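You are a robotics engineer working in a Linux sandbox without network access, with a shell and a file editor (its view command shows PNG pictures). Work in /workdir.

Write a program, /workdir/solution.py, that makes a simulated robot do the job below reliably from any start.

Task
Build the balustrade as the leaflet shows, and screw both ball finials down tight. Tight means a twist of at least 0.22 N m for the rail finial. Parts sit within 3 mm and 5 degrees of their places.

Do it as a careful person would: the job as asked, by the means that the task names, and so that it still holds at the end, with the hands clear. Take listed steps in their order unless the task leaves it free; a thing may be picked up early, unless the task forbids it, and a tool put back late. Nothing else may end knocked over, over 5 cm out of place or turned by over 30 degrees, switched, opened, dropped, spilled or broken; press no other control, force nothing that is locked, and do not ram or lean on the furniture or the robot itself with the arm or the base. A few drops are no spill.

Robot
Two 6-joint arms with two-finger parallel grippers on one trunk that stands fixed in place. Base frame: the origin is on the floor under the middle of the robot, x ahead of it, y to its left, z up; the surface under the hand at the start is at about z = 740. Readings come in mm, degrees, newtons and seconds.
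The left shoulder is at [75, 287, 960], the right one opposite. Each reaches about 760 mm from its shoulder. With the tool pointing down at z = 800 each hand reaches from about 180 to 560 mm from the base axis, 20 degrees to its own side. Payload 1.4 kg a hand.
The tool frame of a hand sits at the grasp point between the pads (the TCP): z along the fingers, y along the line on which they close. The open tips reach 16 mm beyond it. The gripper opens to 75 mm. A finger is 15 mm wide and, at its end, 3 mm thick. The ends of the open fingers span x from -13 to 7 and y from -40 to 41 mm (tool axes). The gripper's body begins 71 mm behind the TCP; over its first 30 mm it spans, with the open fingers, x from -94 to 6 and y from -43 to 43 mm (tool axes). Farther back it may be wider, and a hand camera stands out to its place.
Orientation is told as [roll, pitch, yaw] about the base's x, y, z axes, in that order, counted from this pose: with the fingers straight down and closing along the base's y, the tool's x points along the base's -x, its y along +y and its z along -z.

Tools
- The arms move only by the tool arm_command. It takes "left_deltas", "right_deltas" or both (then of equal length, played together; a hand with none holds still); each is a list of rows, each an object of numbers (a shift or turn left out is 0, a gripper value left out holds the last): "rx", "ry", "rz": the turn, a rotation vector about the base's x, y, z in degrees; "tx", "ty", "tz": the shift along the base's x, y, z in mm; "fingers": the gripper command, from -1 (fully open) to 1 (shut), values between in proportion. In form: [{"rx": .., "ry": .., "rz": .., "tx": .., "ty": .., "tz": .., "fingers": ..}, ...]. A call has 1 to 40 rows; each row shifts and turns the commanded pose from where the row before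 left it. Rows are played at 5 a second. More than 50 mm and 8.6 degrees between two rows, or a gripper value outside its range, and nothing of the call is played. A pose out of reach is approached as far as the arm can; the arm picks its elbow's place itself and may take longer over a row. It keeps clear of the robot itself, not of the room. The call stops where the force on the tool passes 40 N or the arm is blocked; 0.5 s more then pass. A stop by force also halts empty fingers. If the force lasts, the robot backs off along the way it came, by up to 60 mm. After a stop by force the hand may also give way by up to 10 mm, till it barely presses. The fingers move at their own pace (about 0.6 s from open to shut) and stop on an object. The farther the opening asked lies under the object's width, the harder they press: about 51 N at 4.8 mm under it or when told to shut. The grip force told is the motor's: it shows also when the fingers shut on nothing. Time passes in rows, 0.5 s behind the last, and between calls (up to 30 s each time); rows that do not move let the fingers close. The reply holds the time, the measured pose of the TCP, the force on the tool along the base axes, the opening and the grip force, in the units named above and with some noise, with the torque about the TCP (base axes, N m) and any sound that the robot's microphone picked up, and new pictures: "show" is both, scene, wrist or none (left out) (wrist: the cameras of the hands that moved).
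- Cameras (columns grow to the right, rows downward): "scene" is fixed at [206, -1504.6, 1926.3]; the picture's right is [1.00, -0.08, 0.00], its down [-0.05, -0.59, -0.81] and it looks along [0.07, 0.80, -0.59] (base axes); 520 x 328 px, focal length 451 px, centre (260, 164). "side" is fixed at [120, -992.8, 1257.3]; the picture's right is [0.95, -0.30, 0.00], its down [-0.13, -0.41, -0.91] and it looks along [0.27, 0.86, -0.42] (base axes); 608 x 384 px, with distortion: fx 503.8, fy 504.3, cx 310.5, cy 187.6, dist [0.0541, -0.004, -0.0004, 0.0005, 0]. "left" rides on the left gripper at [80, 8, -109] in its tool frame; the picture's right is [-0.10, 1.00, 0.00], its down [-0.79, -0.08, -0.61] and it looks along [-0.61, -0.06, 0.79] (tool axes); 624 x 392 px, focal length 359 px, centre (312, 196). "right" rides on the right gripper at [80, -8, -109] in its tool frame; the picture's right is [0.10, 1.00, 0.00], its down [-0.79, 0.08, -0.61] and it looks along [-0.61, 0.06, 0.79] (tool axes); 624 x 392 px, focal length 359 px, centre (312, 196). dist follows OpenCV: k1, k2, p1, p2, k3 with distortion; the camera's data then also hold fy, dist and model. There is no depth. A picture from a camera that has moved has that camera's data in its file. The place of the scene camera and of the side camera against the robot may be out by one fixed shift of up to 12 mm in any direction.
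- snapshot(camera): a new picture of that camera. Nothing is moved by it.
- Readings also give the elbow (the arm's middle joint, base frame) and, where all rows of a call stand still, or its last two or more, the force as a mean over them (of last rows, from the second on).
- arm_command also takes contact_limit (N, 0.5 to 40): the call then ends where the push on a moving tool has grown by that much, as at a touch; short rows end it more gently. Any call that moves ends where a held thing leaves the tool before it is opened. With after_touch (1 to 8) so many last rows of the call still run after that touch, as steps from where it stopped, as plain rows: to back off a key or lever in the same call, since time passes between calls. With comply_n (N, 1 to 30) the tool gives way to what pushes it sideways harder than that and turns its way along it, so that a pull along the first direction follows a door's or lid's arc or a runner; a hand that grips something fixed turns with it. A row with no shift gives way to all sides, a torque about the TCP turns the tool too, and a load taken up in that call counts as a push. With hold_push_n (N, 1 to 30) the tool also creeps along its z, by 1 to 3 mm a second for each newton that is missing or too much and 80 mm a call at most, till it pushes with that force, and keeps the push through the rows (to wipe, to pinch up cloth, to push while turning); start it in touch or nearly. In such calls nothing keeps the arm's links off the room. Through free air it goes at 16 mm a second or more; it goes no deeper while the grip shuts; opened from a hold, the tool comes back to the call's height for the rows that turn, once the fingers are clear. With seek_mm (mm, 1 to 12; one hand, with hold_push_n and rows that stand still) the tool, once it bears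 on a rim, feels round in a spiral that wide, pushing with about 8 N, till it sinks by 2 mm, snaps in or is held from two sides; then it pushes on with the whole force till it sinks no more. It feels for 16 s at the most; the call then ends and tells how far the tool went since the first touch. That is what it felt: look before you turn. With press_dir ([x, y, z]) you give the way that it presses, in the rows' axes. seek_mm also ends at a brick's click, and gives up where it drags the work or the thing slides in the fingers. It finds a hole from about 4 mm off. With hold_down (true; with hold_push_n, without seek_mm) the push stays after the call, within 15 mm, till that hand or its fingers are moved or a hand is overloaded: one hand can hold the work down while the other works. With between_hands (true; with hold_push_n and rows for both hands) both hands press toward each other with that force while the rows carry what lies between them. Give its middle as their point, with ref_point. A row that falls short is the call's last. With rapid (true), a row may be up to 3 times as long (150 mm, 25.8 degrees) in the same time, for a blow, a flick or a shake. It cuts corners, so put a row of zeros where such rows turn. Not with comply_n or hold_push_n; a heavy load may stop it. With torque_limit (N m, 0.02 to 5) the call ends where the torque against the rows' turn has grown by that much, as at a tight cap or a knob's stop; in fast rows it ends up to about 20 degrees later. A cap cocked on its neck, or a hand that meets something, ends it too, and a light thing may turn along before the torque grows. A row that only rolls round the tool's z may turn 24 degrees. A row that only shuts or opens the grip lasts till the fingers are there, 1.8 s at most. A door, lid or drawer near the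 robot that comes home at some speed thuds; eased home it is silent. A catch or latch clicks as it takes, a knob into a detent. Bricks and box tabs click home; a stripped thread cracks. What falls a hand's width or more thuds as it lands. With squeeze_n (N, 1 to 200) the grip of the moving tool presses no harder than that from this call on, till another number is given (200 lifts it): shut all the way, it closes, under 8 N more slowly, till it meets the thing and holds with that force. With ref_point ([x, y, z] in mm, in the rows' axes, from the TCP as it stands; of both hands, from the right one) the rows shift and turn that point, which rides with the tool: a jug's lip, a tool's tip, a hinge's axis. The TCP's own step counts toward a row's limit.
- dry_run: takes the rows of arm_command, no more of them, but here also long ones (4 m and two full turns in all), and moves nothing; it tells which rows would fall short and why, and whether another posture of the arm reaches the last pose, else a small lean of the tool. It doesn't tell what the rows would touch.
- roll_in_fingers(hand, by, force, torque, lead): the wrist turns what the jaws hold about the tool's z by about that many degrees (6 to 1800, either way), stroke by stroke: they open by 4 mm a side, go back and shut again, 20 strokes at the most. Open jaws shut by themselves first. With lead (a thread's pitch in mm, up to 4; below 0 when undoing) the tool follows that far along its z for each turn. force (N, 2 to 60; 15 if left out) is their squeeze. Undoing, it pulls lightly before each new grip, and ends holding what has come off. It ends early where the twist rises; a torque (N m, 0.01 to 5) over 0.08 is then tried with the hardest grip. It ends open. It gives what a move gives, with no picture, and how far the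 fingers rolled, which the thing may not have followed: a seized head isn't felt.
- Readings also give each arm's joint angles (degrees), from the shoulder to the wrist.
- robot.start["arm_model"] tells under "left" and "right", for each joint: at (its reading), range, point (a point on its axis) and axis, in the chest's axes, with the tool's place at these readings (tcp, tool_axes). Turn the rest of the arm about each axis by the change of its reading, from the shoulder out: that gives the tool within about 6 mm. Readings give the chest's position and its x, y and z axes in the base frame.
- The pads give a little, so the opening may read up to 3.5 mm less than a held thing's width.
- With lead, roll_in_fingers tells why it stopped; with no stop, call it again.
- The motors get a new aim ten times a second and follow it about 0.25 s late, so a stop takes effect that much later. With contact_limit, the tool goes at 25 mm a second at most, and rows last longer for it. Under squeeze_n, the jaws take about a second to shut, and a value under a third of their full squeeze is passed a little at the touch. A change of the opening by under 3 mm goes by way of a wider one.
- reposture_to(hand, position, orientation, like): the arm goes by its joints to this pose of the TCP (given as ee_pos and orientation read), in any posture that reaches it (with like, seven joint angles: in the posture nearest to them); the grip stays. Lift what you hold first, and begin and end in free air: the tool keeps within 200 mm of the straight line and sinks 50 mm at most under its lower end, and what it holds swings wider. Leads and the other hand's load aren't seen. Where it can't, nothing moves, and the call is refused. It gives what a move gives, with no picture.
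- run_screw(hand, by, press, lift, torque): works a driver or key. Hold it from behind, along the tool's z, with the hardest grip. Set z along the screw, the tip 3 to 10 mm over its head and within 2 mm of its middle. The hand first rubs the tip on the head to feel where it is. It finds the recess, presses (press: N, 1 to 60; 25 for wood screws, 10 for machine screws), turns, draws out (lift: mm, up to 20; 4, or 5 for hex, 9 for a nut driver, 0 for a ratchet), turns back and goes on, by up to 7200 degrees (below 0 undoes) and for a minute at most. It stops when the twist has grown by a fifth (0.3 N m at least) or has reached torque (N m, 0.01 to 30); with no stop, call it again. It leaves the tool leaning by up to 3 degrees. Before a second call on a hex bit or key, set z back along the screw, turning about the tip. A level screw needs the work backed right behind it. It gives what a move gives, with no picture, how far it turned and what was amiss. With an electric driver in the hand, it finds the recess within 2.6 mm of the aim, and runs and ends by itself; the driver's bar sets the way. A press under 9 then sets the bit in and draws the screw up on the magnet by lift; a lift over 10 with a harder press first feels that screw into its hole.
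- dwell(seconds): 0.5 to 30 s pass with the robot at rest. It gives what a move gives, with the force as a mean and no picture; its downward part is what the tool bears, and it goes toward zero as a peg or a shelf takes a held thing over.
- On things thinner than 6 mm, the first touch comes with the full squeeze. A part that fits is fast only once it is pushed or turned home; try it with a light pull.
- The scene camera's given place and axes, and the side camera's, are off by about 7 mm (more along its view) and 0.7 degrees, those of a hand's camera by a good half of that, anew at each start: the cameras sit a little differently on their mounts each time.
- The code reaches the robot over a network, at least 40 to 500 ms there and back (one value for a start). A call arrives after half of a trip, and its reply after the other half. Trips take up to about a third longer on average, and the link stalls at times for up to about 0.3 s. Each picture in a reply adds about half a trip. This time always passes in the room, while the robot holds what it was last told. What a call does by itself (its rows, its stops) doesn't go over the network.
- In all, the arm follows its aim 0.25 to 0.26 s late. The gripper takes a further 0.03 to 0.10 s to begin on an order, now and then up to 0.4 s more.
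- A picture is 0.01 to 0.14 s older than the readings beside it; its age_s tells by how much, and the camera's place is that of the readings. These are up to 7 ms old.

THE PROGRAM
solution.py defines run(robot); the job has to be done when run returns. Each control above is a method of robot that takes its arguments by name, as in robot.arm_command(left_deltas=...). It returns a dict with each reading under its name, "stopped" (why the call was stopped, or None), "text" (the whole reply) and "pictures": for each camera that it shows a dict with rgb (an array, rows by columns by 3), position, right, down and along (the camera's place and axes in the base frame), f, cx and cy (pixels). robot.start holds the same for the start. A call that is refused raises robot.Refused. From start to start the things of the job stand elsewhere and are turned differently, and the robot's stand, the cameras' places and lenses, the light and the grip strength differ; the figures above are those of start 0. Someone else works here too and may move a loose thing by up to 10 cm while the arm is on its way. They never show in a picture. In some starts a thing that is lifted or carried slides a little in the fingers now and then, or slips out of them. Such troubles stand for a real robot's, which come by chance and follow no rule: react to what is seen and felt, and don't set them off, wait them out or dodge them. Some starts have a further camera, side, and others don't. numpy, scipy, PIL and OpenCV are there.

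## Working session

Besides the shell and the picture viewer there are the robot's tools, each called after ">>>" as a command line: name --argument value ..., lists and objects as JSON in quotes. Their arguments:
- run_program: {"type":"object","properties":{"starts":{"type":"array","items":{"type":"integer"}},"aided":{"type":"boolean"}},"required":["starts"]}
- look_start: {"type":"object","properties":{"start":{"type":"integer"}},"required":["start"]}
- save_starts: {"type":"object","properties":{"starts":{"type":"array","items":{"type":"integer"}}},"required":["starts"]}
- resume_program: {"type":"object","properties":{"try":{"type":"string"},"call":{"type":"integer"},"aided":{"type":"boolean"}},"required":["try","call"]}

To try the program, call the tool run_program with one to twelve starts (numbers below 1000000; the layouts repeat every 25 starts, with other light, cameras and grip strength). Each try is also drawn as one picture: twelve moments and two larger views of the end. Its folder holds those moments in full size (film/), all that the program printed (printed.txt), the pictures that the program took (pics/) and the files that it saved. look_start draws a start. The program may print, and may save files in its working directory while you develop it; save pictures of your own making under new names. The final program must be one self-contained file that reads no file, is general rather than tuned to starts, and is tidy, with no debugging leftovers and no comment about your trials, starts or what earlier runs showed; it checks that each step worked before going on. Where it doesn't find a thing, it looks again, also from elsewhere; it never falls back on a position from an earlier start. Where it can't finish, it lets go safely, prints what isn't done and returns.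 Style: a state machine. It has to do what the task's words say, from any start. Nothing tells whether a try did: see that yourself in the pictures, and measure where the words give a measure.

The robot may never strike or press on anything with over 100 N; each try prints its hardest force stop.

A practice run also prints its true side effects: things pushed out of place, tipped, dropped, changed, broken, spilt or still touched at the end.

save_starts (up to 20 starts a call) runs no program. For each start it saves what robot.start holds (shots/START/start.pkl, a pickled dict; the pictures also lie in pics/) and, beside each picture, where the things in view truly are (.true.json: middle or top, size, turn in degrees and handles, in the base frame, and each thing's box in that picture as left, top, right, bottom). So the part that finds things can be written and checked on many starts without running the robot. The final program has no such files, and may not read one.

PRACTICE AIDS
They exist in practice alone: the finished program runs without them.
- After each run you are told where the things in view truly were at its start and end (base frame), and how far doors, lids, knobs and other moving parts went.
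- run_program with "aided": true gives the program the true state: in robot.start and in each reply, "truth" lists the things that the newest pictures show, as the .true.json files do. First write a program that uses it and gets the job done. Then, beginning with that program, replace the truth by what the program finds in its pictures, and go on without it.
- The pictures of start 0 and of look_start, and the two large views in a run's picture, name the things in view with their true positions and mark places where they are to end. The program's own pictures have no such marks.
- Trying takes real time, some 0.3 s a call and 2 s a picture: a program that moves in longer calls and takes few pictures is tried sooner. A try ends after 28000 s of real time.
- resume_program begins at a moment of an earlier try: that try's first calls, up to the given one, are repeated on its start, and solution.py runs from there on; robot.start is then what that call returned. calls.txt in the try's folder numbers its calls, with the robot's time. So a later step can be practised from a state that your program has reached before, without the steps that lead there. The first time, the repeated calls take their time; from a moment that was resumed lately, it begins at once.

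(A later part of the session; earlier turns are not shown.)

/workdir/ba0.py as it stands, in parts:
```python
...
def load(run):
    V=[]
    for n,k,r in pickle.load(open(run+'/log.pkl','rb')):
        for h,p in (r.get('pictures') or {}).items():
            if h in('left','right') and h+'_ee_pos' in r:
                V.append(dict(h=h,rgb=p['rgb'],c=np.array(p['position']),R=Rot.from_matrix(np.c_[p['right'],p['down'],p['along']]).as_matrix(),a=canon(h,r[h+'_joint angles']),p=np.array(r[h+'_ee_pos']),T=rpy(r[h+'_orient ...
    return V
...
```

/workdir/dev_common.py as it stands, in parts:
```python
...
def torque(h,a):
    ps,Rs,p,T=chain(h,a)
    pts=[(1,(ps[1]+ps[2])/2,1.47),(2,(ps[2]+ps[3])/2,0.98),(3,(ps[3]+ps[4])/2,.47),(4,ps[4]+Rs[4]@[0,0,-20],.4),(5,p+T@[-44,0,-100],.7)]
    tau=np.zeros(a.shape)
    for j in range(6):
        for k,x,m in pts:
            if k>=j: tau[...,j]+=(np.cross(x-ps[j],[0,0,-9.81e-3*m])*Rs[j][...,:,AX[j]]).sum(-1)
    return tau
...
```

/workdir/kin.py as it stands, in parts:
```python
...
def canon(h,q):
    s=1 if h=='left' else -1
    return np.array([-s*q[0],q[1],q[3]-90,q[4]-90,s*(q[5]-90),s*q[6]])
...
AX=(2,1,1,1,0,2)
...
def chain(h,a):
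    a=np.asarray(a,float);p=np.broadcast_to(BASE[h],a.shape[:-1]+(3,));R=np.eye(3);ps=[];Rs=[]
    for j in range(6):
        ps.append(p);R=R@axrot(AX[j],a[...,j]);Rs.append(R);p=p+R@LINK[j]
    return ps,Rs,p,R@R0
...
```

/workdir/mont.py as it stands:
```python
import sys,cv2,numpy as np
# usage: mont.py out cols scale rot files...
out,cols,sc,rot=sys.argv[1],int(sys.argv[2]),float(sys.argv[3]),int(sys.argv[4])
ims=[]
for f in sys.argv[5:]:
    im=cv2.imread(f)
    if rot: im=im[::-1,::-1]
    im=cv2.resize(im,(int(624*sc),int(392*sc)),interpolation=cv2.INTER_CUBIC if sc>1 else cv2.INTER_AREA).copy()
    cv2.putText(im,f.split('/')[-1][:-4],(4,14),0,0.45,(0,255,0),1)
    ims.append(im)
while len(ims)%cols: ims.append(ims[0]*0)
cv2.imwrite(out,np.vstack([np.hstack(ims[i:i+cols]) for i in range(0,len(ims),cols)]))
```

>>> run_program --starts '[2,27,52,77,102,127,152,177,202,227,252,277]' --aided true

```text
start 2: the program crashed; ended at 34 s after 31 calls; force stops 0; side effects: none; picture: runs/006_start2/film.png
truly, at the start (base frame, mm): balustrade base middle [515.0, -37.0, 844.0], turned -91.0 degrees; post foot cover middle [586.0, 258.0, 749.0], turned -110.0 degrees; post foot cover middle [386.0, 70.0, 749.0], turned -48.0 degrees; plain baluster middle [498.0, 355.0, 837.0], turned -88.0 degrees; plain baluster middle [500.0, 295.0, 837.0], turned -88.0 degrees; plain baluster middle [501.0, 235.0, 837.0], turned -88.0 degrees; baluster sleeve middle [578.0, 327.0, 763.0], turned 3.0 degrees; baluster cup middle [410.0, 273.0, 770.0], turned -93.0 degrees; baluster sleeve middle [315.0, 194.0, 778.0], turned 123.0 degrees; baluster bead middle [378.0, -191.0, 756.0], turned 163.0 degrees; baluster bead middle [578.0, -364.0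, 756.0], turned -78.0 degrees; slim urn middle [371.0, -274.0, 786.0], turned 13.0 degrees; top rail middle [303.0, -28.0, 771.0], turned -89.0 degrees; finial collar middle [369.0, -50.0, 746.0], turned -81.0 degrees; finial collar middle [381.0, -134.0, 746.0], turned -89.0 degrees; rail finial middle [301.0, -364.0, 778.0], turned 162.0 degrees
truly, at the end (base frame, mm): balustrade base middle [515.0, -37.0, 844.0], turned -91.0 degrees; post foot cover middle [586.0, 258.0, 749.0], turned -110.0 degrees; post foot cover middle [386.0, 70.0, 749.0], turned -48.0 degrees; plain baluster middle [498.0, 355.0, 837.0], turned -88.0 degrees; plain baluster middle [500.0, 295.0, 837.0], turned -88.0 degrees; plain baluster middle [501.0, 235.0, 837.0], turned -88.0 degrees; baluster sleeve middle [578.0, 327.0, 763.0], turned 3.0 degrees; baluster cup middle [410.0, 273.0, 770.0], turned -93.0 degrees; baluster sleeve middle [315.0, 194.0, 778.0], turned 123.0 degrees; baluster bead middle [378.0, -191.0, 756.0], turned 163.0 degrees; baluster bead middle [578.0, -364.0, 756.0], turned -78.0 degrees; slim urn middle [371.0, -274.0, 786.0], turned 13.0 degrees; top rail middle [303.0, -28.0, 771.0], turned -89.0 degrees; finial collar middle [369.0, -50.0, 746.0], turned -81.0 degrees; finial collar middle [381.0, -134.0, 746.0], turned -89.0 degrees; rail finial middle [301.0, -364.0, 778.0], turned 162.0 degrees
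Traceback (most recent call last):
  File "solution.py", line 100, in run
    try: main(robot)
         ~~~~^^^^^^^
  File "solution.py", line 116, in main
    A.goj(A.want+sg*np.array([3,3,-3,3,3,3]))
    ~~~~~^^^^^^^^^^^^^^^^^^^^^^^^^^^^^^^^^^^^
  File "solution.py", line 88, in goj
    return s.follow(W[1:],**k)
           ~~~~~~~~^^^^^^^^^^^
  File "solution.py", line 81, in follow
    return s.send(np.array(C),**k)
           ~~~~~~^^^^^^^^^^^^^^^^^
  File "solution.py", line 72, in send
    r=s.r.arm_command(**{s.h+'_deltas':rows[:40]},show=show if len(rows)<=40 else 'none',**k);rows=rows[40:]
  File "solution.py", line 43, in f
    r=getattr(s.r,n)(**k);s.log.append((n,k,r))
Refused: row 1 steps farther than a row can; nothing moved

start 27: the program ran to its end; ended at 149 s after 54 calls; force stops 0; side effects: none; picture: runs/006_start27/film.png
truly, at the start (base frame, mm): balustrade base middle [515.0, -37.0, 844.0], turned -91.0 degrees; post foot cover middle [586.0, 258.0, 749.0], turned -110.0 degrees; post foot cover middle [386.0, 70.0, 749.0], turned -48.0 degrees; plain baluster middle [498.0, 355.0, 837.0], turned -88.0 degrees; plain baluster middle [500.0, 295.0, 837.0], turned -88.0 degrees; plain baluster middle [501.0, 235.0, 837.0], turned -88.0 degrees; baluster sleeve middle [578.0, 327.0, 763.0], turned 3.0 degrees; baluster cup middle [410.0, 273.0, 770.0], turned -93.0 degrees; baluster sleeve middle [315.0, 194.0, 778.0], turned 123.0 degrees; baluster bead middle [378.0, -191.0, 756.0], turned 163.0 degrees; baluster bead middle [578.0, -364.0, 756.0], turned -78.0 degrees; slim urn middle [371.0, -274.0, 786.0], turned 13.0 degrees; top rail middle [303.0, -28.0, 771.0], turned -89.0 degrees; finial collar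 middle [369.0, -50.0, 746.0], turned -81.0 degrees; finial collar middle [381.0, -134.0, 746.0], turned -89.0 degrees; rail finial middle [301.0, -364.0, 778.0], turned 162.0 degrees
truly, at the end (base frame, mm): balustrade base middle [515.0, -37.0, 844.0], turned -91.0 degrees; post foot cover middle [586.0, 258.0, 749.0], turned -110.0 degrees; post foot cover middle [386.0, 70.0, 749.0], turned -48.0 degrees; plain baluster middle [498.0, 355.0, 837.0], turned -88.0 degrees; plain baluster middle [500.0, 295.0, 837.0], turned -88.0 degrees; plain baluster middle [501.0, 235.0, 837.0], turned -88.0 degrees; baluster sleeve middle [578.0, 327.0, 763.0], turned 3.0 degrees; baluster cup middle [410.0, 273.0, 770.0], turned -93.0 degrees; baluster sleeve middle [315.0, 194.0, 778.0], turned 123.0 degrees; baluster bead middle [378.0, -191.0, 756.0], turned 163.0 degrees; baluster bead middle [578.0, -364.0, 756.0], turned -78.0 degrees; slim urn middle [371.0, -274.0, 786.0], turned 13.0 degrees; top rail middle [303.0, -28.0, 771.0], turned -89.0 degrees; finial collar middle [369.0, -50.0, 746.0], turned -81.0 degrees; finial collar middle [381.0, -134.0, 746.0], turned -89.0 degrees; rail finial middle [301.0, -364.0, 778.0], turned 162.0 degrees
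1 real 101.68583941459656 sim 137.6 55

start 52: the program ran to its end; ended at 186 s after 54 calls; force stops 0; side effects: none; picture: runs/006_start52/film.png
truly, at the start (base frame, mm): balustrade base middle [515.0, -37.0, 844.0], turned -91.0 degrees; post foot cover middle [586.0, 258.0, 749.0], turned -110.0 degrees; post foot cover middle [386.0, 70.0, 749.0], turned -48.0 degrees; plain baluster middle [498.0, 355.0, 837.0], turned -88.0 degrees; plain baluster middle [500.0, 295.0, 837.0], turned -88.0 degrees; plain baluster middle [501.0, 235.0, 837.0], turned -88.0 degrees; baluster sleeve middle [578.0, 327.0, 763.0], turned 3.0 degrees; baluster cup middle [410.0, 273.0, 770.0], turned -93.0 degrees; baluster sleeve middle [315.0, 194.0, 778.0], turned 123.0 degrees; baluster bead middle [378.0, -191.0, 756.0], turned 163.0 degrees; baluster bead middle [578.0, -364.0, 756.0], turned -78.0 degrees; slim urn middle [371.0, -274.0, 786.0], turned 13.0 degrees; top rail middle [303.0, -28.0, 771.0], turned -89.0 degrees; finial collar middle [369.0, -50.0, 746.0], turned -81.0 degrees; finial collar middle [381.0, -134.0, 746.0], turned -89.0 degrees; rail finial middle [301.0, -364.0, 778.0], turned 162.0 degrees
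truly, at the end (base frame, mm): balustrade base middle [515.0, -37.0, 844.0], turned -91.0 degrees; post foot cover middle [586.0, 258.0, 749.0], turned -110.0 degrees; post foot cover middle [386.0, 70.0, 749.0], turned -48.0 degrees; plain baluster middle [498.0, 355.0, 837.0], turned -88.0 degrees; plain baluster middle [500.0, 295.0, 837.0], turned -88.0 degrees; plain baluster middle [501.0, 235.0, 837.0], turned -88.0 degrees; baluster sleeve middle [578.0, 327.0, 763.0], turned 3.0 degrees; baluster cup middle [410.0, 273.0, 770.0], turned -93.0 degrees; baluster sleeve middle [315.0, 194.0, 778.0], turned 123.0 degrees; baluster bead middle [378.0, -191.0, 756.0], turned 163.0 degrees; baluster bead middle [578.0, -364.0, 756.0], turned -78.0 degrees; slim urn middle [371.0, -274.0, 786.0], turned 13.0 degrees; top rail middle [303.0, -28.0, 771.0], turned -89.0 degrees; finial collar middle [369.0, -50.0, 746.0], turned -81.0 degrees; finial collar middle [381.0, -134.0, 746.0], turned -89.0 degrees; rail finial middle [301.0, -364.0, 778.0], turned 162.0 degrees
2 real 128.4820032119751 sim 174.5 55

start 77: the program ran to its end; ended at 130 s after 84 calls; force stops 0; side effects: none; picture: runs/006_start77/film.png
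truly, at the start (base frame, mm): balustrade base middle [514.0, -38.0, 844.0], turned -91.0 degrees; post foot cover middle [586.0, 258.0, 749.0], turned -110.0 degrees; post foot cover middle [386.0, 70.0, 749.0], turned -48.0 degrees; plain baluster middle [498.0, 355.0, 837.0], turned -88.0 degrees; plain baluster middle [500.0, 295.0, 837.0], turned -88.0 degrees; plain baluster middle [502.0, 235.0, 837.0], turned -88.0 degrees; baluster sleeve middle [578.0, 327.0, 763.0], turned 2.0 degrees; baluster cup middle [410.0, 273.0, 770.0], turned -93.0 degrees; baluster sleeve middle [315.0, 194.0, 778.0], turned 123.0 degrees; baluster bead middle [378.0, -191.0, 756.0], turned 163.0 degrees; baluster bead middle [578.0, -364.0, 756.0], turned -78.0 degrees; slim urn middle [371.0, -274.0, 786.0], turned 13.0 degrees; top rail middle [303.0, -28.0, 771.0], turned -89.0 degrees; finial collar middle [369.0, -50.0, 746.0], turned -81.0 degrees; finial collar middle [381.0, -134.0, 746.0], turned -89.0 degrees; rail finial middle [301.0, -364.0, 778.0], turned 162.0 degrees
truly, at the end (base frame, mm): balustrade base middle [514.0, -38.0, 844.0], turned -91.0 degrees; post foot cover middle [586.0, 258.0, 749.0], turned -110.0 degrees; post foot cover middle [386.0, 70.0, 749.0], turned -48.0 degrees; plain baluster middle [498.0, 355.0, 837.0], turned -88.0 degrees; plain baluster middle [500.0, 295.0, 837.0], turned -88.0 degrees; plain baluster middle [502.0, 235.0, 837.0], turned -88.0 degrees; baluster sleeve middle [578.0, 327.0, 763.0], turned 2.0 degrees; baluster cup middle [410.0, 273.0, 770.0], turned -93.0 degrees; baluster sleeve middle [315.0, 194.0, 778.0], turned 123.0 degrees; baluster bead middle [378.0, -191.0, 756.0], turned 163.0 degrees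; baluster bead middle [578.0, -364.0, 756.0], turned -78.0 degrees; slim urn middle [371.0, -274.0, 786.0], turned 13.0 degrees; top rail middle [303.0, -28.0, 771.0], turned -89.0 degrees; finial collar middle [369.0, -50.0, 746.0], turned -81.0 degrees; finial collar middle [381.0, -134.0, 746.0], turned -89.0 degrees; rail finial middle [301.0, -364.0, 778.0], turned 162.0 degrees
3 real 96.03363847732544 sim 118.0 85

start 102: the program ran to its end; ended at 53 s after 36 calls; force stops 0; side effects: none; picture: runs/006_start102/film.png
truly, at the start (base frame, mm): balustrade base middle [515.0, -37.0, 844.0], turned -91.0 degrees; post foot cover middle [586.0, 258.0, 749.0], turned -110.0 degrees; post foot cover middle [386.0, 70.0, 749.0], turned -48.0 degrees; plain baluster middle [498.0, 355.0, 837.0], turned -88.0 degrees; plain baluster middle [500.0, 295.0, 837.0], turned -88.0 degrees; plain baluster middle [501.0, 235.0, 837.0], turned -88.0 degrees; baluster sleeve middle [578.0, 327.0, 763.0], turned 3.0 degrees; baluster cup middle [410.0, 273.0, 770.0], turned -93.0 degrees; baluster sleeve middle [315.0, 194.0, 778.0], turned 123.0 degrees; baluster bead middle [378.0, -191.0, 756.0], turned 163.0 degrees; baluster bead middle [578.0, -364.0, 756.0], turned -78.0 degrees; slim urn middle [371.0, -274.0, 786.0], turned 13.0 degrees; top rail middle [303.0, -28.0, 771.0], turned -89.0 degrees; finial collar middle [369.0, -50.0, 746.0], turned -81.0 degrees; finial collar middle [381.0, -134.0, 746.0], turned -89.0 degrees; rail finial middle [301.0, -364.0, 778.0], turned 162.0 degrees
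truly, at the end (base frame, mm): balustrade base middle [515.0, -37.0, 844.0], turned -91.0 degrees; post foot cover middle [586.0, 258.0, 749.0], turned -110.0 degrees; post foot cover middle [386.0, 70.0, 749.0], turned -48.0 degrees; plain baluster middle [498.0, 355.0, 837.0], turned -88.0 degrees; plain baluster middle [500.0, 295.0, 837.0], turned -88.0 degrees; plain baluster middle [501.0, 235.0, 837.0], turned -88.0 degrees; baluster sleeve middle [578.0, 327.0, 763.0], turned 3.0 degrees; baluster cup middle [410.0, 273.0, 770.0], turned -93.0 degrees; baluster sleeve middle [315.0, 194.0, 778.0], turned 123.0 degrees; baluster bead middle [378.0, -191.0, 756.0], turned 163.0 degrees; baluster bead middle [578.0, -364.0, 756.0], turned -78.0 degrees; slim urn middle [371.0, -274.0, 786.0], turned 13.0 degrees; top rail middle [303.0, -28.0, 771.0], turned -89.0 degrees; finial collar middle [369.0, -50.0, 746.0], turned -81.0 degrees; finial collar middle [381.0, -134.0, 746.0], turned -89.0 degrees; rail finial middle [301.0, -364.0, 778.0], turned 162.0 degrees
clock: 49.9
left_ee_pos: [400.3, 193.1, 1081.2]
left_orientation: [-4.2, -38.4, -9.5]
left_ft_force: [-0.3, 0.7, -0.1]
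left_moment: [0.09, 0.07, 0.01]
left_finger_gap: 75.0
left_finger_force: 0.1
left_joint angles: [16.9, -4.4, 0.0, 91.4, 54.5, 90.5, 5.8]
left_elbow: [60.0, 299.9, 1223.0]
right_ee_pos: [214.3, -583.3, 1130.5]
right_orientation: [-2.0, -37.1, -59.3]
right_ft_force: [0.4, 0.0, 0.4]
right_moment: [0.02, 0.04, -0.05]
right_finger_gap: 75.0
right_finger_force: 0.0
right_joint angles: [-60.7, -5.6, 0.0, 79.4, 69.1, 91.2, -1.1]
right_elbow: [57.0, -294.9, 1223.0]
chest position: [0.1, -0.1, 960.0]
chest axes: [[1.0, 0.0, 0.0], [0.0, 1.0, 0.0], [0.0, 0.0, 1.0]]
4 real 33.87271451950073 sim 40.8 37

start 127: the program ran to its end; ended at 19 s after 44 calls; force stops 0; side effects: none; picture: runs/006_start127/film.png
truly, at the start (base frame, mm): balustrade base middle [515.0, -37.0, 844.0], turned -91.0 degrees; post foot cover middle [586.0, 258.0, 749.0], turned -110.0 degrees; post foot cover middle [386.0, 70.0, 749.0], turned -48.0 degrees; plain baluster middle [498.0, 355.0, 837.0], turned -88.0 degrees; plain baluster middle [500.0, 295.0, 837.0], turned -88.0 degrees; plain baluster middle [501.0, 235.0, 837.0], turned -88.0 degrees; baluster sleeve middle [578.0, 327.0, 763.0], turned 3.0 degrees; baluster cup middle [410.0, 273.0, 770.0], turned -93.0 degrees; baluster sleeve middle [315.0, 194.0, 778.0], turned 123.0 degrees; baluster bead middle [378.0, -191.0, 756.0], turned 163.0 degrees; baluster bead middle [578.0, -364.0, 756.0], turned -78.0 degrees; slim urn middle [371.0, -274.0, 786.0], turned 13.0 degrees; top rail middle [303.0, -28.0, 771.0], turned -89.0 degrees; finial collar middle [369.0, -50.0, 746.0], turned -81.0 degrees; finial collar middle [381.0, -134.0, 746.0], turned -89.0 degrees; rail finial middle [301.0, -364.0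, 778.0], turned 162.0 degrees
truly, at the end (base frame, mm): balustrade base middle [515.0, -37.0, 844.0], turned -91.0 degrees; post foot cover middle [586.0, 258.0, 749.0], turned -110.0 degrees; post foot cover middle [386.0, 70.0, 749.0], turned -48.0 degrees; plain baluster middle [498.0, 355.0, 837.0], turned -88.0 degrees; plain baluster middle [500.0, 295.0, 837.0], turned -88.0 degrees; plain baluster middle [501.0, 235.0, 837.0], turned -88.0 degrees; baluster sleeve middle [578.0, 327.0, 763.0], turned 3.0 degrees; baluster cup middle [410.0, 273.0, 770.0], turned -93.0 degrees; baluster sleeve middle [315.0, 194.0, 778.0], turned 123.0 degrees; baluster bead middle [378.0, -191.0, 756.0], turned 163.0 degrees; baluster bead middle [578.0, -364.0, 756.0], turned -78.0 degrees; slim urn middle [371.0, -274.0, 786.0], turned 13.0 degrees; top rail middle [303.0, -28.0, 771.0], turned -89.0 degrees; finial collar middle [369.0, -50.0, 746.0], turned -81.0 degrees; finial collar middle [381.0, -134.0, 746.0], turned -89.0 degrees; rail finial middle [301.0, -364.0, 778.0], turned 162.0 degrees
5 real 30.985676288604736 sim 3.0 45

start 152: the program crashed; ended at 35 s after 31 calls; force stops 0; side effects: none; picture: runs/006_start152/film.png
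truly, at the start (base frame, mm): balustrade base middle [515.0, -37.0, 844.0], turned -91.0 degrees; post foot cover middle [586.0, 258.0, 749.0], turned -110.0 degrees; post foot cover middle [386.0, 70.0, 749.0], turned -48.0 degrees; plain baluster middle [498.0, 355.0, 837.0], turned -88.0 degrees; plain baluster middle [500.0, 295.0, 837.0], turned -88.0 degrees; plain baluster middle [501.0, 235.0, 837.0], turned -88.0 degrees; baluster sleeve middle [578.0, 327.0, 763.0], turned 3.0 degrees; baluster cup middle [410.0, 273.0, 770.0], turned -93.0 degrees; baluster sleeve middle [315.0, 194.0, 778.0], turned 123.0 degrees; baluster bead middle [378.0, -191.0, 756.0], turned 163.0 degrees; baluster bead middle [578.0, -364.0, 756.0], turned -78.0 degrees; slim urn middle [371.0, -274.0, 786.0], turned 13.0 degrees; top rail middle [303.0, -28.0, 771.0], turned -89.0 degrees; finial collar middle [369.0, -50.0, 746.0], turned -81.0 degrees; finial collar middle [381.0, -134.0, 746.0], turned -89.0 degrees; rail finial middle [301.0, -364.0, 778.0], turned 162.0 degrees
truly, at the end (base frame, mm): balustrade base middle [515.0, -37.0, 844.0], turned -91.0 degrees; post foot cover middle [586.0, 258.0, 749.0], turned -110.0 degrees; post foot cover middle [386.0, 70.0, 749.0], turned -48.0 degrees; plain baluster middle [498.0, 355.0, 837.0], turned -88.0 degrees; plain baluster middle [500.0, 295.0, 837.0], turned -88.0 degrees; plain baluster middle [501.0, 235.0, 837.0], turned -88.0 degrees; baluster sleeve middle [578.0, 327.0, 763.0], turned 3.0 degrees; baluster cup middle [410.0, 273.0, 770.0], turned -93.0 degrees; baluster sleeve middle [315.0, 194.0, 778.0], turned 123.0 degrees; baluster bead middle [378.0, -191.0, 756.0], turned 163.0 degrees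; baluster bead middle [578.0, -364.0, 756.0], turned -78.0 degrees; slim urn middle [371.0, -274.0, 786.0], turned 13.0 degrees; top rail middle [303.0, -28.0, 771.0], turned -89.0 degrees; finial collar middle [369.0, -50.0, 746.0], turned -81.0 degrees; finial collar middle [381.0, -134.0, 746.0], turned -89.0 degrees; rail finial middle [301.0, -364.0, 778.0], turned 162.0 degrees
Traceback (most recent call last):
  File "solution.py", line 100, in run
    try: main(robot)
         ~~~~^^^^^^^
  File "solution.py", line 116, in main
    A.goj(A.want+sg*np.array([3,3,-3,3,3,3]))
    ~~~~~^^^^^^^^^^^^^^^^^^^^^^^^^^^^^^^^^^^^
  File "solution.py", line 88, in goj
    return s.follow(W[1:],**k)
           ~~~~~~~~^^^^^^^^^^^
  File "solution.py", line 81, in follow
    return s.send(np.array(C),**k)
           ~~~~~~^^^^^^^^^^^^^^^^^
  File "solution.py", line 72, in send
    r=s.r.arm_command(**{s.h+'_deltas':rows[:40]},show=show if len(rows)<=40 else 'none',**k);rows=rows[40:]
  File "solution.py", line 43, in f
    r=getattr(s.r,n)(**k);s.log.append((n,k,r))
Refused: row 1 steps farther than a row can; nothing moved

start 177: the program ran to its end; ended at 156 s after 54 calls; force stops 0; side effects: none; picture: runs/006_start177/film.png
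truly, at the start (base frame, mm): balustrade base middle [515.0, -37.0, 844.0], turned -91.0 degrees; post foot cover middle [586.0, 258.0, 749.0], turned -110.0 degrees; post foot cover middle [386.0, 70.0, 749.0], turned -48.0 degrees; plain baluster middle [498.0, 355.0, 837.0], turned -88.0 degrees; plain baluster middle [500.0, 295.0, 837.0], turned -88.0 degrees; plain baluster middle [501.0, 235.0, 837.0], turned -88.0 degrees; baluster sleeve middle [578.0, 327.0, 763.0], turned 3.0 degrees; baluster cup middle [410.0, 273.0, 770.0], turned -93.0 degrees; baluster sleeve middle [315.0, 194.0, 778.0], turned 123.0 degrees; baluster bead middle [378.0, -191.0, 756.0], turned 163.0 degrees; baluster bead middle [578.0, -364.0, 756.0], turned -78.0 degrees; slim urn middle [371.0, -274.0, 786.0], turned 13.0 degrees; top rail middle [303.0, -28.0, 771.0], turned -89.0 degrees; finial collar middle [369.0, -50.0, 746.0], turned -81.0 degrees; finial collar middle [381.0, -134.0, 746.0], turned -89.0 degrees; rail finial middle [301.0, -364.0, 778.0], turned 162.0 degrees
truly, at the end (base frame, mm): balustrade base middle [515.0, -37.0, 844.0], turned -91.0 degrees; post foot cover middle [586.0, 258.0, 749.0], turned -110.0 degrees; post foot cover middle [386.0, 70.0, 749.0], turned -48.0 degrees; plain baluster middle [498.0, 355.0, 837.0], turned -88.0 degrees; plain baluster middle [500.0, 295.0, 837.0], turned -88.0 degrees; plain baluster middle [501.0, 235.0, 837.0], turned -88.0 degrees; baluster sleeve middle [578.0, 327.0, 763.0], turned 3.0 degrees; baluster cup middle [410.0, 273.0, 770.0], turned -93.0 degrees; baluster sleeve middle [315.0, 194.0, 778.0], turned 123.0 degrees; baluster bead middle [378.0, -191.0, 756.0], turned 163.0 degrees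; baluster bead middle [578.0, -364.0, 756.0], turned -78.0 degrees; slim urn middle [371.0, -274.0, 786.0], turned 13.0 degrees; top rail middle [303.0, -28.0, 771.0], turned -89.0 degrees; finial collar middle [369.0, -50.0, 746.0], turned -81.0 degrees; finial collar middle [381.0, -134.0, 746.0], turned -89.0 degrees; rail finial middle [301.0, -364.0, 778.0], turned 162.0 degrees
1 real 111.3586699962616 sim 144.5 55

start 202: the program ran to its end; ended at 194 s after 54 calls; force stops 0; side effects: none; picture: runs/006_start202/film.png
truly, at the start (base frame, mm): balustrade base middle [514.0, -38.0, 844.0], turned -91.0 degrees; post foot cover middle [586.0, 258.0, 749.0], turned -110.0 degrees; post foot cover middle [386.0, 70.0, 749.0], turned -48.0 degrees; plain baluster middle [498.0, 355.0, 837.0], turned -88.0 degrees; plain baluster middle [500.0, 295.0, 837.0], turned -88.0 degrees; plain baluster middle [502.0, 235.0, 837.0], turned -88.0 degrees; baluster sleeve middle [578.0, 327.0, 763.0], turned 2.0 degrees; baluster cup middle [410.0, 273.0, 770.0], turned -93.0 degrees; baluster sleeve middle [315.0, 194.0, 778.0], turned 123.0 degrees; baluster bead middle [378.0, -191.0, 756.0], turned 163.0 degrees; baluster bead middle [578.0, -364.0, 756.0], turned -78.0 degrees; slim urn middle [371.0, -274.0, 786.0], turned 13.0 degrees; top rail middle [303.0, -28.0, 771.0], turned -89.0 degrees; finial collar middle [369.0, -50.0, 746.0], turned -81.0 degrees; finial collar middle [381.0, -134.0, 746.0], turned -89.0 degrees; rail finial middle [301.0, -364.0, 778.0], turned 162.0 degrees
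truly, at the end (base frame, mm): balustrade base middle [514.0, -38.0, 844.0], turned -91.0 degrees; post foot cover middle [586.0, 258.0, 749.0], turned -110.0 degrees; post foot cover middle [386.0, 70.0, 749.0], turned -48.0 degrees; plain baluster middle [498.0, 355.0, 837.0], turned -88.0 degrees; plain baluster middle [500.0, 295.0, 837.0], turned -88.0 degrees; plain baluster middle [502.0, 235.0, 837.0], turned -88.0 degrees; baluster sleeve middle [578.0, 327.0, 763.0], turned 2.0 degrees; baluster cup middle [410.0, 273.0, 770.0], turned -93.0 degrees; baluster sleeve middle [315.0, 194.0, 778.0], turned 123.0 degrees; baluster bead middle [378.0, -191.0, 756.0], turned 163.0 degrees; baluster bead middle [578.0, -364.0, 756.0], turned -78.0 degrees; slim urn middle [371.0, -274.0, 786.0], turned 13.0 degrees; top rail middle [303.0, -28.0, 771.0], turned -89.0 degrees; finial collar middle [369.0, -50.0, 746.0], turned -81.0 degrees; finial collar middle [381.0, -134.0, 746.0], turned -89.0 degrees; rail finial middle [301.0, -364.0, 778.0], turned 162.0 degrees
2 real 136.9767026901245 sim 181.3 55

start 227: the program ran to its end; ended at 139 s after 84 calls; force stops 0; side effects: none; picture: runs/006_start227/film.png
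truly, at the start (base frame, mm): balustrade base middle [514.0, -38.0, 844.0], turned -91.0 degrees; post foot cover middle [586.0, 258.0, 749.0], turned -110.0 degrees; post foot cover middle [386.0, 70.0, 749.0], turned -48.0 degrees; plain baluster middle [498.0, 355.0, 837.0], turned -88.0 degrees; plain baluster middle [500.0, 295.0, 837.0], turned -88.0 degrees; plain baluster middle [502.0, 235.0, 837.0], turned -88.0 degrees; baluster sleeve middle [578.0, 327.0, 763.0], turned 2.0 degrees; baluster cup middle [410.0, 273.0, 770.0], turned -93.0 degrees; baluster sleeve middle [315.0, 194.0, 778.0], turned 123.0 degrees; baluster bead middle [378.0, -191.0, 756.0], turned 163.0 degrees; baluster bead middle [578.0, -364.0, 756.0], turned -78.0 degrees; slim urn middle [371.0, -274.0, 786.0], turned 13.0 degrees; top rail middle [303.0, -28.0, 771.0], turned -89.0 degrees; finial collar middle [369.0, -50.0, 746.0], turned -81.0 degrees; finial collar middle [381.0, -134.0, 746.0], turned -89.0 degrees; rail finial middle [301.0, -364.0, 778.0], turned 162.0 degrees
truly, at the end (base frame, mm): balustrade base middle [514.0, -38.0, 844.0], turned -91.0 degrees; post foot cover middle [586.0, 258.0, 749.0], turned -110.0 degrees; post foot cover middle [386.0, 70.0, 749.0], turned -48.0 degrees; plain baluster middle [498.0, 355.0, 837.0], turned -88.0 degrees; plain baluster middle [500.0, 295.0, 837.0], turned -88.0 degrees; plain baluster middle [502.0, 235.0, 837.0], turned -88.0 degrees; baluster sleeve middle [578.0, 327.0, 763.0], turned 2.0 degrees; baluster cup middle [410.0, 273.0, 770.0], turned -93.0 degrees; baluster sleeve middle [315.0, 194.0, 778.0], turned 123.0 degrees; baluster bead middle [378.0, -191.0, 756.0], turned 163.0 degrees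; baluster bead middle [578.0, -364.0, 756.0], turned -78.0 degrees; slim urn middle [371.0, -274.0, 786.0], turned 13.0 degrees; top rail middle [303.0, -28.0, 771.0], turned -89.0 degrees; finial collar middle [369.0, -50.0, 746.0], turned -81.0 degrees; finial collar middle [381.0, -134.0, 746.0], turned -89.0 degrees; rail finial middle [301.0, -364.0, 778.0], turned 162.0 degrees
3 real 98.97415614128113 sim 126.89999999999999 85

start 252: the program ran to its end; ended at 55 s after 36 calls; force stops 0; side effects: none; picture: runs/006_start252/film.png
truly, at the start (base frame, mm): balustrade base middle [515.0, -37.0, 844.0], turned -91.0 degrees; post foot cover middle [586.0, 258.0, 749.0], turned -110.0 degrees; post foot cover middle [386.0, 70.0, 749.0], turned -48.0 degrees; plain baluster middle [498.0, 355.0, 837.0], turned -88.0 degrees; plain baluster middle [500.0, 295.0, 837.0], turned -88.0 degrees; plain baluster middle [501.0, 235.0, 837.0], turned -88.0 degrees; baluster sleeve middle [578.0, 327.0, 763.0], turned 3.0 degrees; baluster cup middle [410.0, 273.0, 770.0], turned -93.0 degrees; baluster sleeve middle [315.0, 194.0, 778.0], turned 123.0 degrees; baluster bead middle [378.0, -191.0, 756.0], turned 163.0 degrees; baluster bead middle [578.0, -364.0, 756.0], turned -78.0 degrees; slim urn middle [371.0, -274.0, 786.0], turned 13.0 degrees; top rail middle [303.0, -28.0, 771.0], turned -89.0 degrees; finial collar middle [369.0, -50.0, 746.0], turned -81.0 degrees; finial collar middle [381.0, -134.0, 746.0], turned -89.0 degrees; rail finial middle [301.0, -364.0, 778.0], turned 162.0 degrees
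truly, at the end (base frame, mm): balustrade base middle [515.0, -37.0, 844.0], turned -91.0 degrees; post foot cover middle [586.0, 258.0, 749.0], turned -110.0 degrees; post foot cover middle [386.0, 70.0, 749.0], turned -48.0 degrees; plain baluster middle [498.0, 355.0, 837.0], turned -88.0 degrees; plain baluster middle [500.0, 295.0, 837.0], turned -88.0 degrees; plain baluster middle [501.0, 235.0, 837.0], turned -88.0 degrees; baluster sleeve middle [578.0, 327.0, 763.0], turned 3.0 degrees; baluster cup middle [410.0, 273.0, 770.0], turned -93.0 degrees; baluster sleeve middle [315.0, 194.0, 778.0], turned 123.0 degrees; baluster bead middle [378.0, -191.0, 756.0], turned 163.0 degrees; baluster bead middle [578.0, -364.0, 756.0], turned -78.0 degrees; slim urn middle [371.0, -274.0, 786.0], turned 13.0 degrees; top rail middle [303.0, -28.0, 771.0], turned -89.0 degrees; finial collar middle [369.0, -50.0, 746.0], turned -81.0 degrees; finial collar middle [381.0, -134.0, 746.0], turned -89.0 degrees; rail finial middle [301.0, -364.0, 778.0], turned 162.0 degrees
clock: 52.2
left_ee_pos: [357.1, 296.7, 1006.1]
left_orientation: [0.0, -22.7, 3.9]
left_ft_force: [3.2, -0.5, 1.8]
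left_moment: [0.04, 0.08, 0.1]
left_finger_gap: 75.0
left_finger_force: 0.0
left_joint angles: [1.0, -5.6, 0.0, 104.4, 58.7, 91.9, 4.5]
left_elbow: [54.0, 300.1, 1222.9]
right_ee_pos: [217.7, -582.2, 1130.2]
right_orientation: [-2.1, -36.7, -59.0]
right_ft_force: [0.4, -0.3, 0.7]
right_moment: [0.05, 0.02, -0.02]
right_finger_gap: 75.0
right_finger_force: 0.2
right_joint angles: [-59.9, -5.2, 0.0, 79.0, 69.5, 91.6, -0.7]
right_elbow: [57.9, -297.0, 1222.9]
chest position: [0.0, 0.1, 959.9]
chest axes: [[1.0, 0.0, 0.0], [0.0, 1.0, 0.0], [0.0, 0.0, 1.0]]
4 real 33.67312216758728 sim 43.3 37

start 277: the program ran to its end; ended at 21 s after 44 calls; force stops 0; side effects: none; picture: runs/006_start277/film.png
truly, at the start (base frame, mm): balustrade base middle [515.0, -37.0, 844.0], turned -91.0 degrees; post foot cover middle [586.0, 258.0, 749.0], turned -110.0 degrees; post foot cover middle [386.0, 70.0, 749.0], turned -48.0 degrees; plain baluster middle [498.0, 355.0, 837.0], turned -88.0 degrees; plain baluster middle [500.0, 295.0, 837.0], turned -88.0 degrees; plain baluster middle [501.0, 235.0, 837.0], turned -88.0 degrees; baluster sleeve middle [578.0, 327.0, 763.0], turned 3.0 degrees; baluster cup middle [410.0, 273.0, 770.0], turned -93.0 degrees; baluster sleeve middle [315.0, 194.0, 778.0], turned 123.0 degrees; baluster bead middle [378.0, -191.0, 756.0], turned 163.0 degrees; baluster bead middle [578.0, -364.0, 756.0], turned -78.0 degrees; slim urn middle [371.0, -274.0, 786.0], turned 13.0 degrees; top rail middle [303.0, -28.0, 771.0], turned -89.0 degrees; finial collar middle [369.0, -50.0, 746.0], turned -81.0 degrees; finial collar middle [381.0, -134.0, 746.0], turned -89.0 degrees; rail finial middle [301.0, -364.0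, 778.0], turned 162.0 degrees
truly, at the end (base frame, mm): balustrade base middle [515.0, -37.0, 844.0], turned -91.0 degrees; post foot cover middle [586.0, 258.0, 749.0], turned -110.0 degrees; post foot cover middle [386.0, 70.0, 749.0], turned -48.0 degrees; plain baluster middle [498.0, 355.0, 837.0], turned -88.0 degrees; plain baluster middle [500.0, 295.0, 837.0], turned -88.0 degrees; plain baluster middle [501.0, 235.0, 837.0], turned -88.0 degrees; baluster sleeve middle [578.0, 327.0, 763.0], turned 3.0 degrees; baluster cup middle [410.0, 273.0, 770.0], turned -93.0 degrees; baluster sleeve middle [315.0, 194.0, 778.0], turned 123.0 degrees; baluster bead middle [378.0, -191.0, 756.0], turned 163.0 degrees; baluster bead middle [578.0, -364.0, 756.0], turned -78.0 degrees; slim urn middle [371.0, -274.0, 786.0], turned 13.0 degrees; top rail middle [303.0, -28.0, 771.0], turned -89.0 degrees; finial collar middle [369.0, -50.0, 746.0], turned -81.0 degrees; finial collar middle [381.0, -134.0, 746.0], turned -89.0 degrees; rail finial middle [301.0, -364.0, 778.0], turned 162.0 degrees
5 real 33.07602524757385 sim 3.0999999999999996 45
```

```bash
cd /workdir; ls runs
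```

```text
003_start0
004_start0
004_start2
005_start2
006_start102
006_start127
006_start152
006_start177
006_start2
006_start202
006_start227
006_start252
006_start27
006_start277
006_start52
006_start77
```

```bash
cd /workdir; python3 -c "
import numpy as np,pickle
from kin import *
np.set_printoptions(precision=2,suppress=True,linewidth=170)
for s in (27,177,52,202):
    o=np.load(f'runs/006_start{s}/out.npy');print(s,'ff rms',np.sqrt((o[:,:9]**2).mean(0)),'\n   dither mean',o[:,9:].mean(0),'sd',o[:,9:].std(0))
for s in (77,227):
    o=np.load(f'runs/006_start{s}/out.npy').reshape(8,5,-1);print(s,'mean',o.mean((0,1)),'\n  between',o.mean(1).std(0),'\n  within',o.std(1,ddof=1).mean(0),'\n  within(2..)',o[:,1:].std(1,ddof=1).mean(0))
print(np.load('runs/006_start102/out.npy')[:12])
L=pickle.load(open('runs/006_start2/log.pkl','rb'))
for n,k,r in L[-27:]: print(k['cmd']-L[-27][1]['cmd'],canon('left',r['left_joint angles'])-canon('left',L[-27][2]['left_joint angles']),np.array(r['left_ee_pos']))
"
```

```text
27 ff rms [0.23 0.38 0.57 0.47 0.36 0.4  1.91 1.24 2.91] 
   dither mean [ 0.13  0.16  0.25 -0.16 -0.06  0.02 -0.05  0.61 -2.14] sd [0.12 0.19 0.27 0.21 0.09 0.11 0.94 0.72 1.06]
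177 ff rms [0.13 0.38 0.37 0.36 0.33 0.28 1.4  1.2  2.27] 
   dither mean [ 0.04  0.24 -0.15  0.04 -0.03 -0.    0.57  0.01 -0.59] sd [0.09 0.24 0.21 0.21 0.11 0.07 1.1  0.52 1.09]
52 ff rms [0.16 0.3  0.57 0.63 0.33 0.3  1.73 1.09 2.33] 
   dither mean [ 0.07  0.05  0.4  -0.31 -0.17 -0.19 -0.11  0.11 -2.08] sd [0.08 0.12 0.15 0.11 0.1  0.11 0.53 0.48 0.63]
202 ff rms [0.17 0.3  0.54 0.6  0.22 0.3  1.46 1.05 3.1 ] 
   dither mean [ 0.04  0.15  0.43 -0.52 -0.11 -0.03  0.63 -0.1  -2.75] sd [0.09 0.1  0.12 0.1  0.11 0.13 0.45 0.57 0.7 ]
77 mean [-0.03 -0.12  0.48 -0.38  0.3   0.18 -0.14  0.62 -1.56] 
  between [0.08 0.05 0.22 0.17 0.11 0.09 0.26 0.4  0.85] 
  within [0.11 0.14 0.21 0.15 0.13 0.11 0.51 0.45 0.51] 
  within(2..) [0.1  0.13 0.19 0.13 0.12 0.1  0.49 0.34 0.52]
227 mean [-0.23  0.03  0.19 -0.26  0.28  0.52  0.21 -1.09 -0.88] 
  between [0.09 0.1  0.13 0.12 0.09 0.07 0.58 0.42 0.5 ] 
  within [0.08 0.13 0.17 0.11 0.09 0.09 0.35 0.4  0.38] 
  within(2..) [0.08 0.12 0.16 0.1  0.09 0.09 0.32 0.39 0.37]
[[ 1.    0.21 -0.56 -1.06  1.76 -1.54  0.35]
 [ 2.    0.11 -0.56 -1.06  1.06 -0.84  0.35]
 [ 0.   -0.14  0.24  0.34 -0.04  0.06 -0.05]
 [ 1.2  -0.12 -0.74 -0.94 -0.84  2.27  0.11]
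 [ 2.1   0.08 -0.64 -0.84 -0.54  0.77  0.11]
 [ 0.    0.03 -0.04  0.31  0.21  0.07 -0.04]
 [ 1.1  -0.18 -0.83  1.24 -2.98 -3.09  0.68]
 [ 2.   -0.18 -0.83  1.14 -0.88 -0.99  0.68]
 [ 0.    0.42 -0.08  0.39 -0.18 -0.14 -0.37]
 [ 1.    0.41 -0.45  1.54  2.58  0.91 -0.76]
 [ 1.9   0.41 -0.45  1.04  0.98  0.41 -0.76]
 [ 0.   -0.09  0.35 -0.21  0.28  0.06  0.14]]
[0. 0. 0. 0. 0. 0.] [0. 0. 0. 0. 0. 0.] [ 399.7  247.4 1010.2]
[ 3.7   3.   -4.9   4.8   5.1   5.06] [ 3.3  3.  -2.9  2.5  3.5  3.3] [ 405.7  274.8 1007.1]
[ 3.8   3.1  -5.    4.9   5.2   5.16] [ 3.4  3.  -2.9  2.9  3.7  3.6] [ 404.1  275.4 1006.6]
[ 3.9   3.2  -5.1   5.    5.3   5.26] [ 3.4  3.2 -3.1  3.2  4.1  3.8] [ 403.9  276.3 1006. ]
[ 4.    3.3  -5.2   5.1   5.4   5.36] [ 3.4  3.2 -3.1  3.2  4.2  4. ] [ 403.9  276.7 1006.1]
[ 4.1   3.4  -5.3   5.2   5.5   5.46] [ 3.5  3.2 -3.1  3.2  4.3  4.1] [ 404.   277.7 1006.1]
[ 4.2   3.5  -5.4   5.3   5.6   5.56] [ 3.8  3.2 -3.1  3.2  4.3  4.2] [ 404.2  279.4 1006.1]
[ 4.3   3.6  -5.5   5.4   5.7   5.66] [ 3.8  3.5 -3.2  3.3  4.5  4.4] [ 404.3  279.7 1004.4]
[ 4.4   3.7  -5.6   5.5   5.8   5.76] [ 3.8  3.7 -3.3  3.5  4.7  4.6] [ 404.   280.1 1004. ]
[ 4.5   3.8  -5.7   5.6   5.9   5.86] [ 3.9  3.7 -3.3  3.5  4.7  4.6] [ 403.8  280.5 1004.1]
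[ 4.6   3.9  -5.8   5.7   6.    5.96] [ 3.9  3.7 -3.4  3.5  4.8  4.8] [ 403.9  280.9 1004.2]
[ 4.7   4.   -5.9   5.8   6.1   6.06] [ 4.1  3.7 -3.4  3.5  4.9  4.8] [ 404.2  282.  1004.5]
[ 4.8   4.1  -6.    5.9   6.2   6.16] [ 4.1  4.  -3.5  3.8  5.1  5. ] [ 403.7  282.8 1003. ]
[ 4.9   4.2  -6.1   6.    6.3   6.26] [ 4.1  4.  -3.6  3.9  5.2  5. ] [ 403.8  283.  1003.3]
[ 5.    4.3  -6.2   6.1   6.4   6.36] [ 4.5  4.2 -3.8  4.1  5.1  5. ] [ 404.4  285.4 1003.5]
[ 5.1   4.4  -6.3   6.2   6.5   6.46] [ 4.5  4.2 -3.8  4.1  5.4  5.3] [ 404.3  285.7 1003.5]
[ 5.2   4.5  -6.4   6.3   6.6   6.56] [ 4.5  4.2 -3.9  4.1  5.4  5.3] [ 404.4  286.3 1003.7]
[ 5.3   4.6  -6.5   6.4   6.7   6.66] [ 4.7  4.2 -3.9  4.1  5.5  5.4] [ 404.3  287.4 1003.7]
[ 5.4   4.7  -6.6   6.5   6.8   6.76] [ 4.7  4.2 -3.9  4.1  5.6  5.4] [ 404.4  287.6 1003.7]
[ 5.5   4.8  -6.7   6.6   6.9   6.86] [ 4.9  4.8 -4.5  4.6  5.6  5.5] [ 404.9  288.5 1003.1]
[ 5.6   4.9  -6.8   6.7   7.    6.96] [ 4.9  4.8 -4.5  4.6  5.8  5.8] [ 405.   289.2 1003.1]
[ 5.7   5.   -6.9   6.8   7.1   7.06] [ 5.   4.8 -4.5  4.6  5.8  5.8] [ 405.3  289.7 1003.1]
[ 5.8   5.1  -7.    6.9   7.2   7.16] [ 5.1  5.  -4.7  4.9  6.1  6. ] [ 404.5  291.1 1002.6]
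[ 5.9   5.2  -7.1   7.    7.3   7.26] [ 5.1  5.1 -4.9  5.1  6.1  6. ] [ 405.   291.1 1003.1]
[ 6.    5.3  -7.2   7.1   7.4   7.36] [ 5.3  5.1 -4.9  5.1  6.2  6.1] [ 405.4  292.5 1003.4]
[ 6.1   5.4  -7.3   7.2   7.5   7.46] [ 5.5  5.1 -5.   5.1  6.2  6.1] [ 405.5  293.6 1003.2]
[ 6.2   5.5  -7.4   7.3   7.6   7.56] [ 5.5  5.2 -5.   5.1  6.4  6.4] [ 405.6  293.9 1003.3]
```

```bash
cd /workdir; cat > t7.py <<'E'
from tools import *
def jac(h,a):
    ps,Rs,p,T=chain(h,a);z=np.array([Rs[j][:,AX[j]] for j in range(6)])
    return np.vstack([np.cross(z,p-np.array(ps)).T,z.T])
for run in ('006_start27','006_start52','006_start77','006_start227','004_start0'):
    L=pickle.load(open(f'runs/{run}/log.pkl','rb'));X=[];Y=[];T=[]
    for n,k,r in L:
        if k.get('h')=='left':
            a=canon('left',r['left_joint angles']);J=jac('left',a)
            Y.append(J.T@np.r_[np.array(r['left_ft_force'])/1000,r['left_moment']]);X.append(k['cmd']-a);T.append(torque('left',a))
    X,Y,T=map(np.array,(X,Y,T));print(run,len(X))
    o=[]
    for j in range(6):
        A=np.c_[X[:,j],np.ones(len(X))];c=np.linalg.lstsq(A,Y[:,j],rcond=None)[0];o.append([*c,(Y[:,j]-A@c).std(),Y[:,j].std()])
    print(np.array(o).T.round(3))
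E
python3 t7.py; python3 mont.py v/m.png 3 0.8 1 $(ls runs/005_start2/pics/0{05,06,07,08,09,10,11,12,13,14,15,16,17,18,19,20}_*.png 2>/dev/null); python3 -c "
import pickle
s=pickle.load(open('/workdir/shots/0/start.pkl','rb'));print(s['arm_model']['left']);print([k for k in s])"
```

```text
006_start27 52
[[-0.35  0.05 -0.77  0.12 -0.01 -0.05]
 [-0.01  0.09 -0.18  0.01  0.03 -0.01]
 [ 0.17  0.42  0.4   0.5   0.11  0.04]
 [ 0.2   0.42  0.8   0.52  0.11  0.05]]
006_start52 52
[[-0.33 -0.26 -0.78  0.09 -0.06 -0.03]
 [ 0.02  0.18 -0.12  0.07  0.03  0.  ]
 [ 0.19  0.44  0.37  0.43  0.1   0.04]
 [ 0.21  0.47  0.74  0.44  0.11  0.04]]
006_start77 82
[[-0.51  0.42 -1.05  0.66 -0.12 -0.01]
 [-0.    0.17 -0.02  0.2  -0.01 -0.01]
 [ 0.2   0.36  0.45  0.42  0.11  0.04]
 [ 0.3   0.56  1.39  0.88  0.15  0.04]]
006_start227 82
[[-0.43  0.46 -1.19  0.76 -0.09 -0.02]
 [ 0.07  0.16  0.25  0.27 -0.03 -0.01]
 [ 0.19  0.38  0.37  0.42  0.09  0.03]
 [ 0.25  0.6   1.46  0.93  0.12  0.04]]
004_start0 132
[[-0.39 -0.06 -0.75  0.2  -0.05 -0.04]
 [ 0.06  0.07 -0.09  0.02  0.06 -0.01]
 [ 0.29  0.39  0.5   0.48  0.15  0.1 ]
 [ 0.31  0.39  0.79  0.49  0.16  0.1 ]]
{'at': [39.74, 7.65, 0.0, 89.3, 82.52, 90.04, 39.11], 'range': [[-148.0, 173.0], [-88.0, 118.0], [0.0, 0.0], [2.0, 175.0], [-88.0, 88.0], [2.0, 178.0], [-118.0, 118.0]], 'point': [[60.0, 300.0, -40.9], [75.4, 287.2, 0.0], [75.4, 287.2, 0.0], [102.4, 264.7, 261.7], [295.0, 104.6, 291.6], [325.9, 78.9, 218.0], [295.8, 104.0, 182.3]], 'axis': [[0.0, 0.0, -1.0], [0.6393, 0.7689, 0.0], [0.0, 0.0, 0.0], [0.6393, 0.7689, 0.0], [0.6393, 0.7689, 0.0], [0.7689, -0.6393, 0.0094], [-0.0076, 0.0055, 1.0]], 'slides': [False, False, False, False, False, False, False], 'tcp': [252.8, 103.8, 51.0], 'tool_axes': [[-0.9999, 0.011, -0.0077], [0.011, 0.9999,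 -0.0054], [0.0076, -0.0055, -1.0]]}
['stopped', 'text', 'clock', 'left_ee_pos', 'left_orientation', 'left_ft_force', 'left_moment', 'left_finger_gap', 'left_finger_force', 'left_joint angles', 'left_elbow', 'right_ee_pos', 'right_orientation', 'right_ft_force', 'right_moment', 'right_finger_gap', 'right_finger_force', 'right_joint angles', 'right_elbow', 'chest position', 'chest axes', 'pictures', 'arm_model']
```

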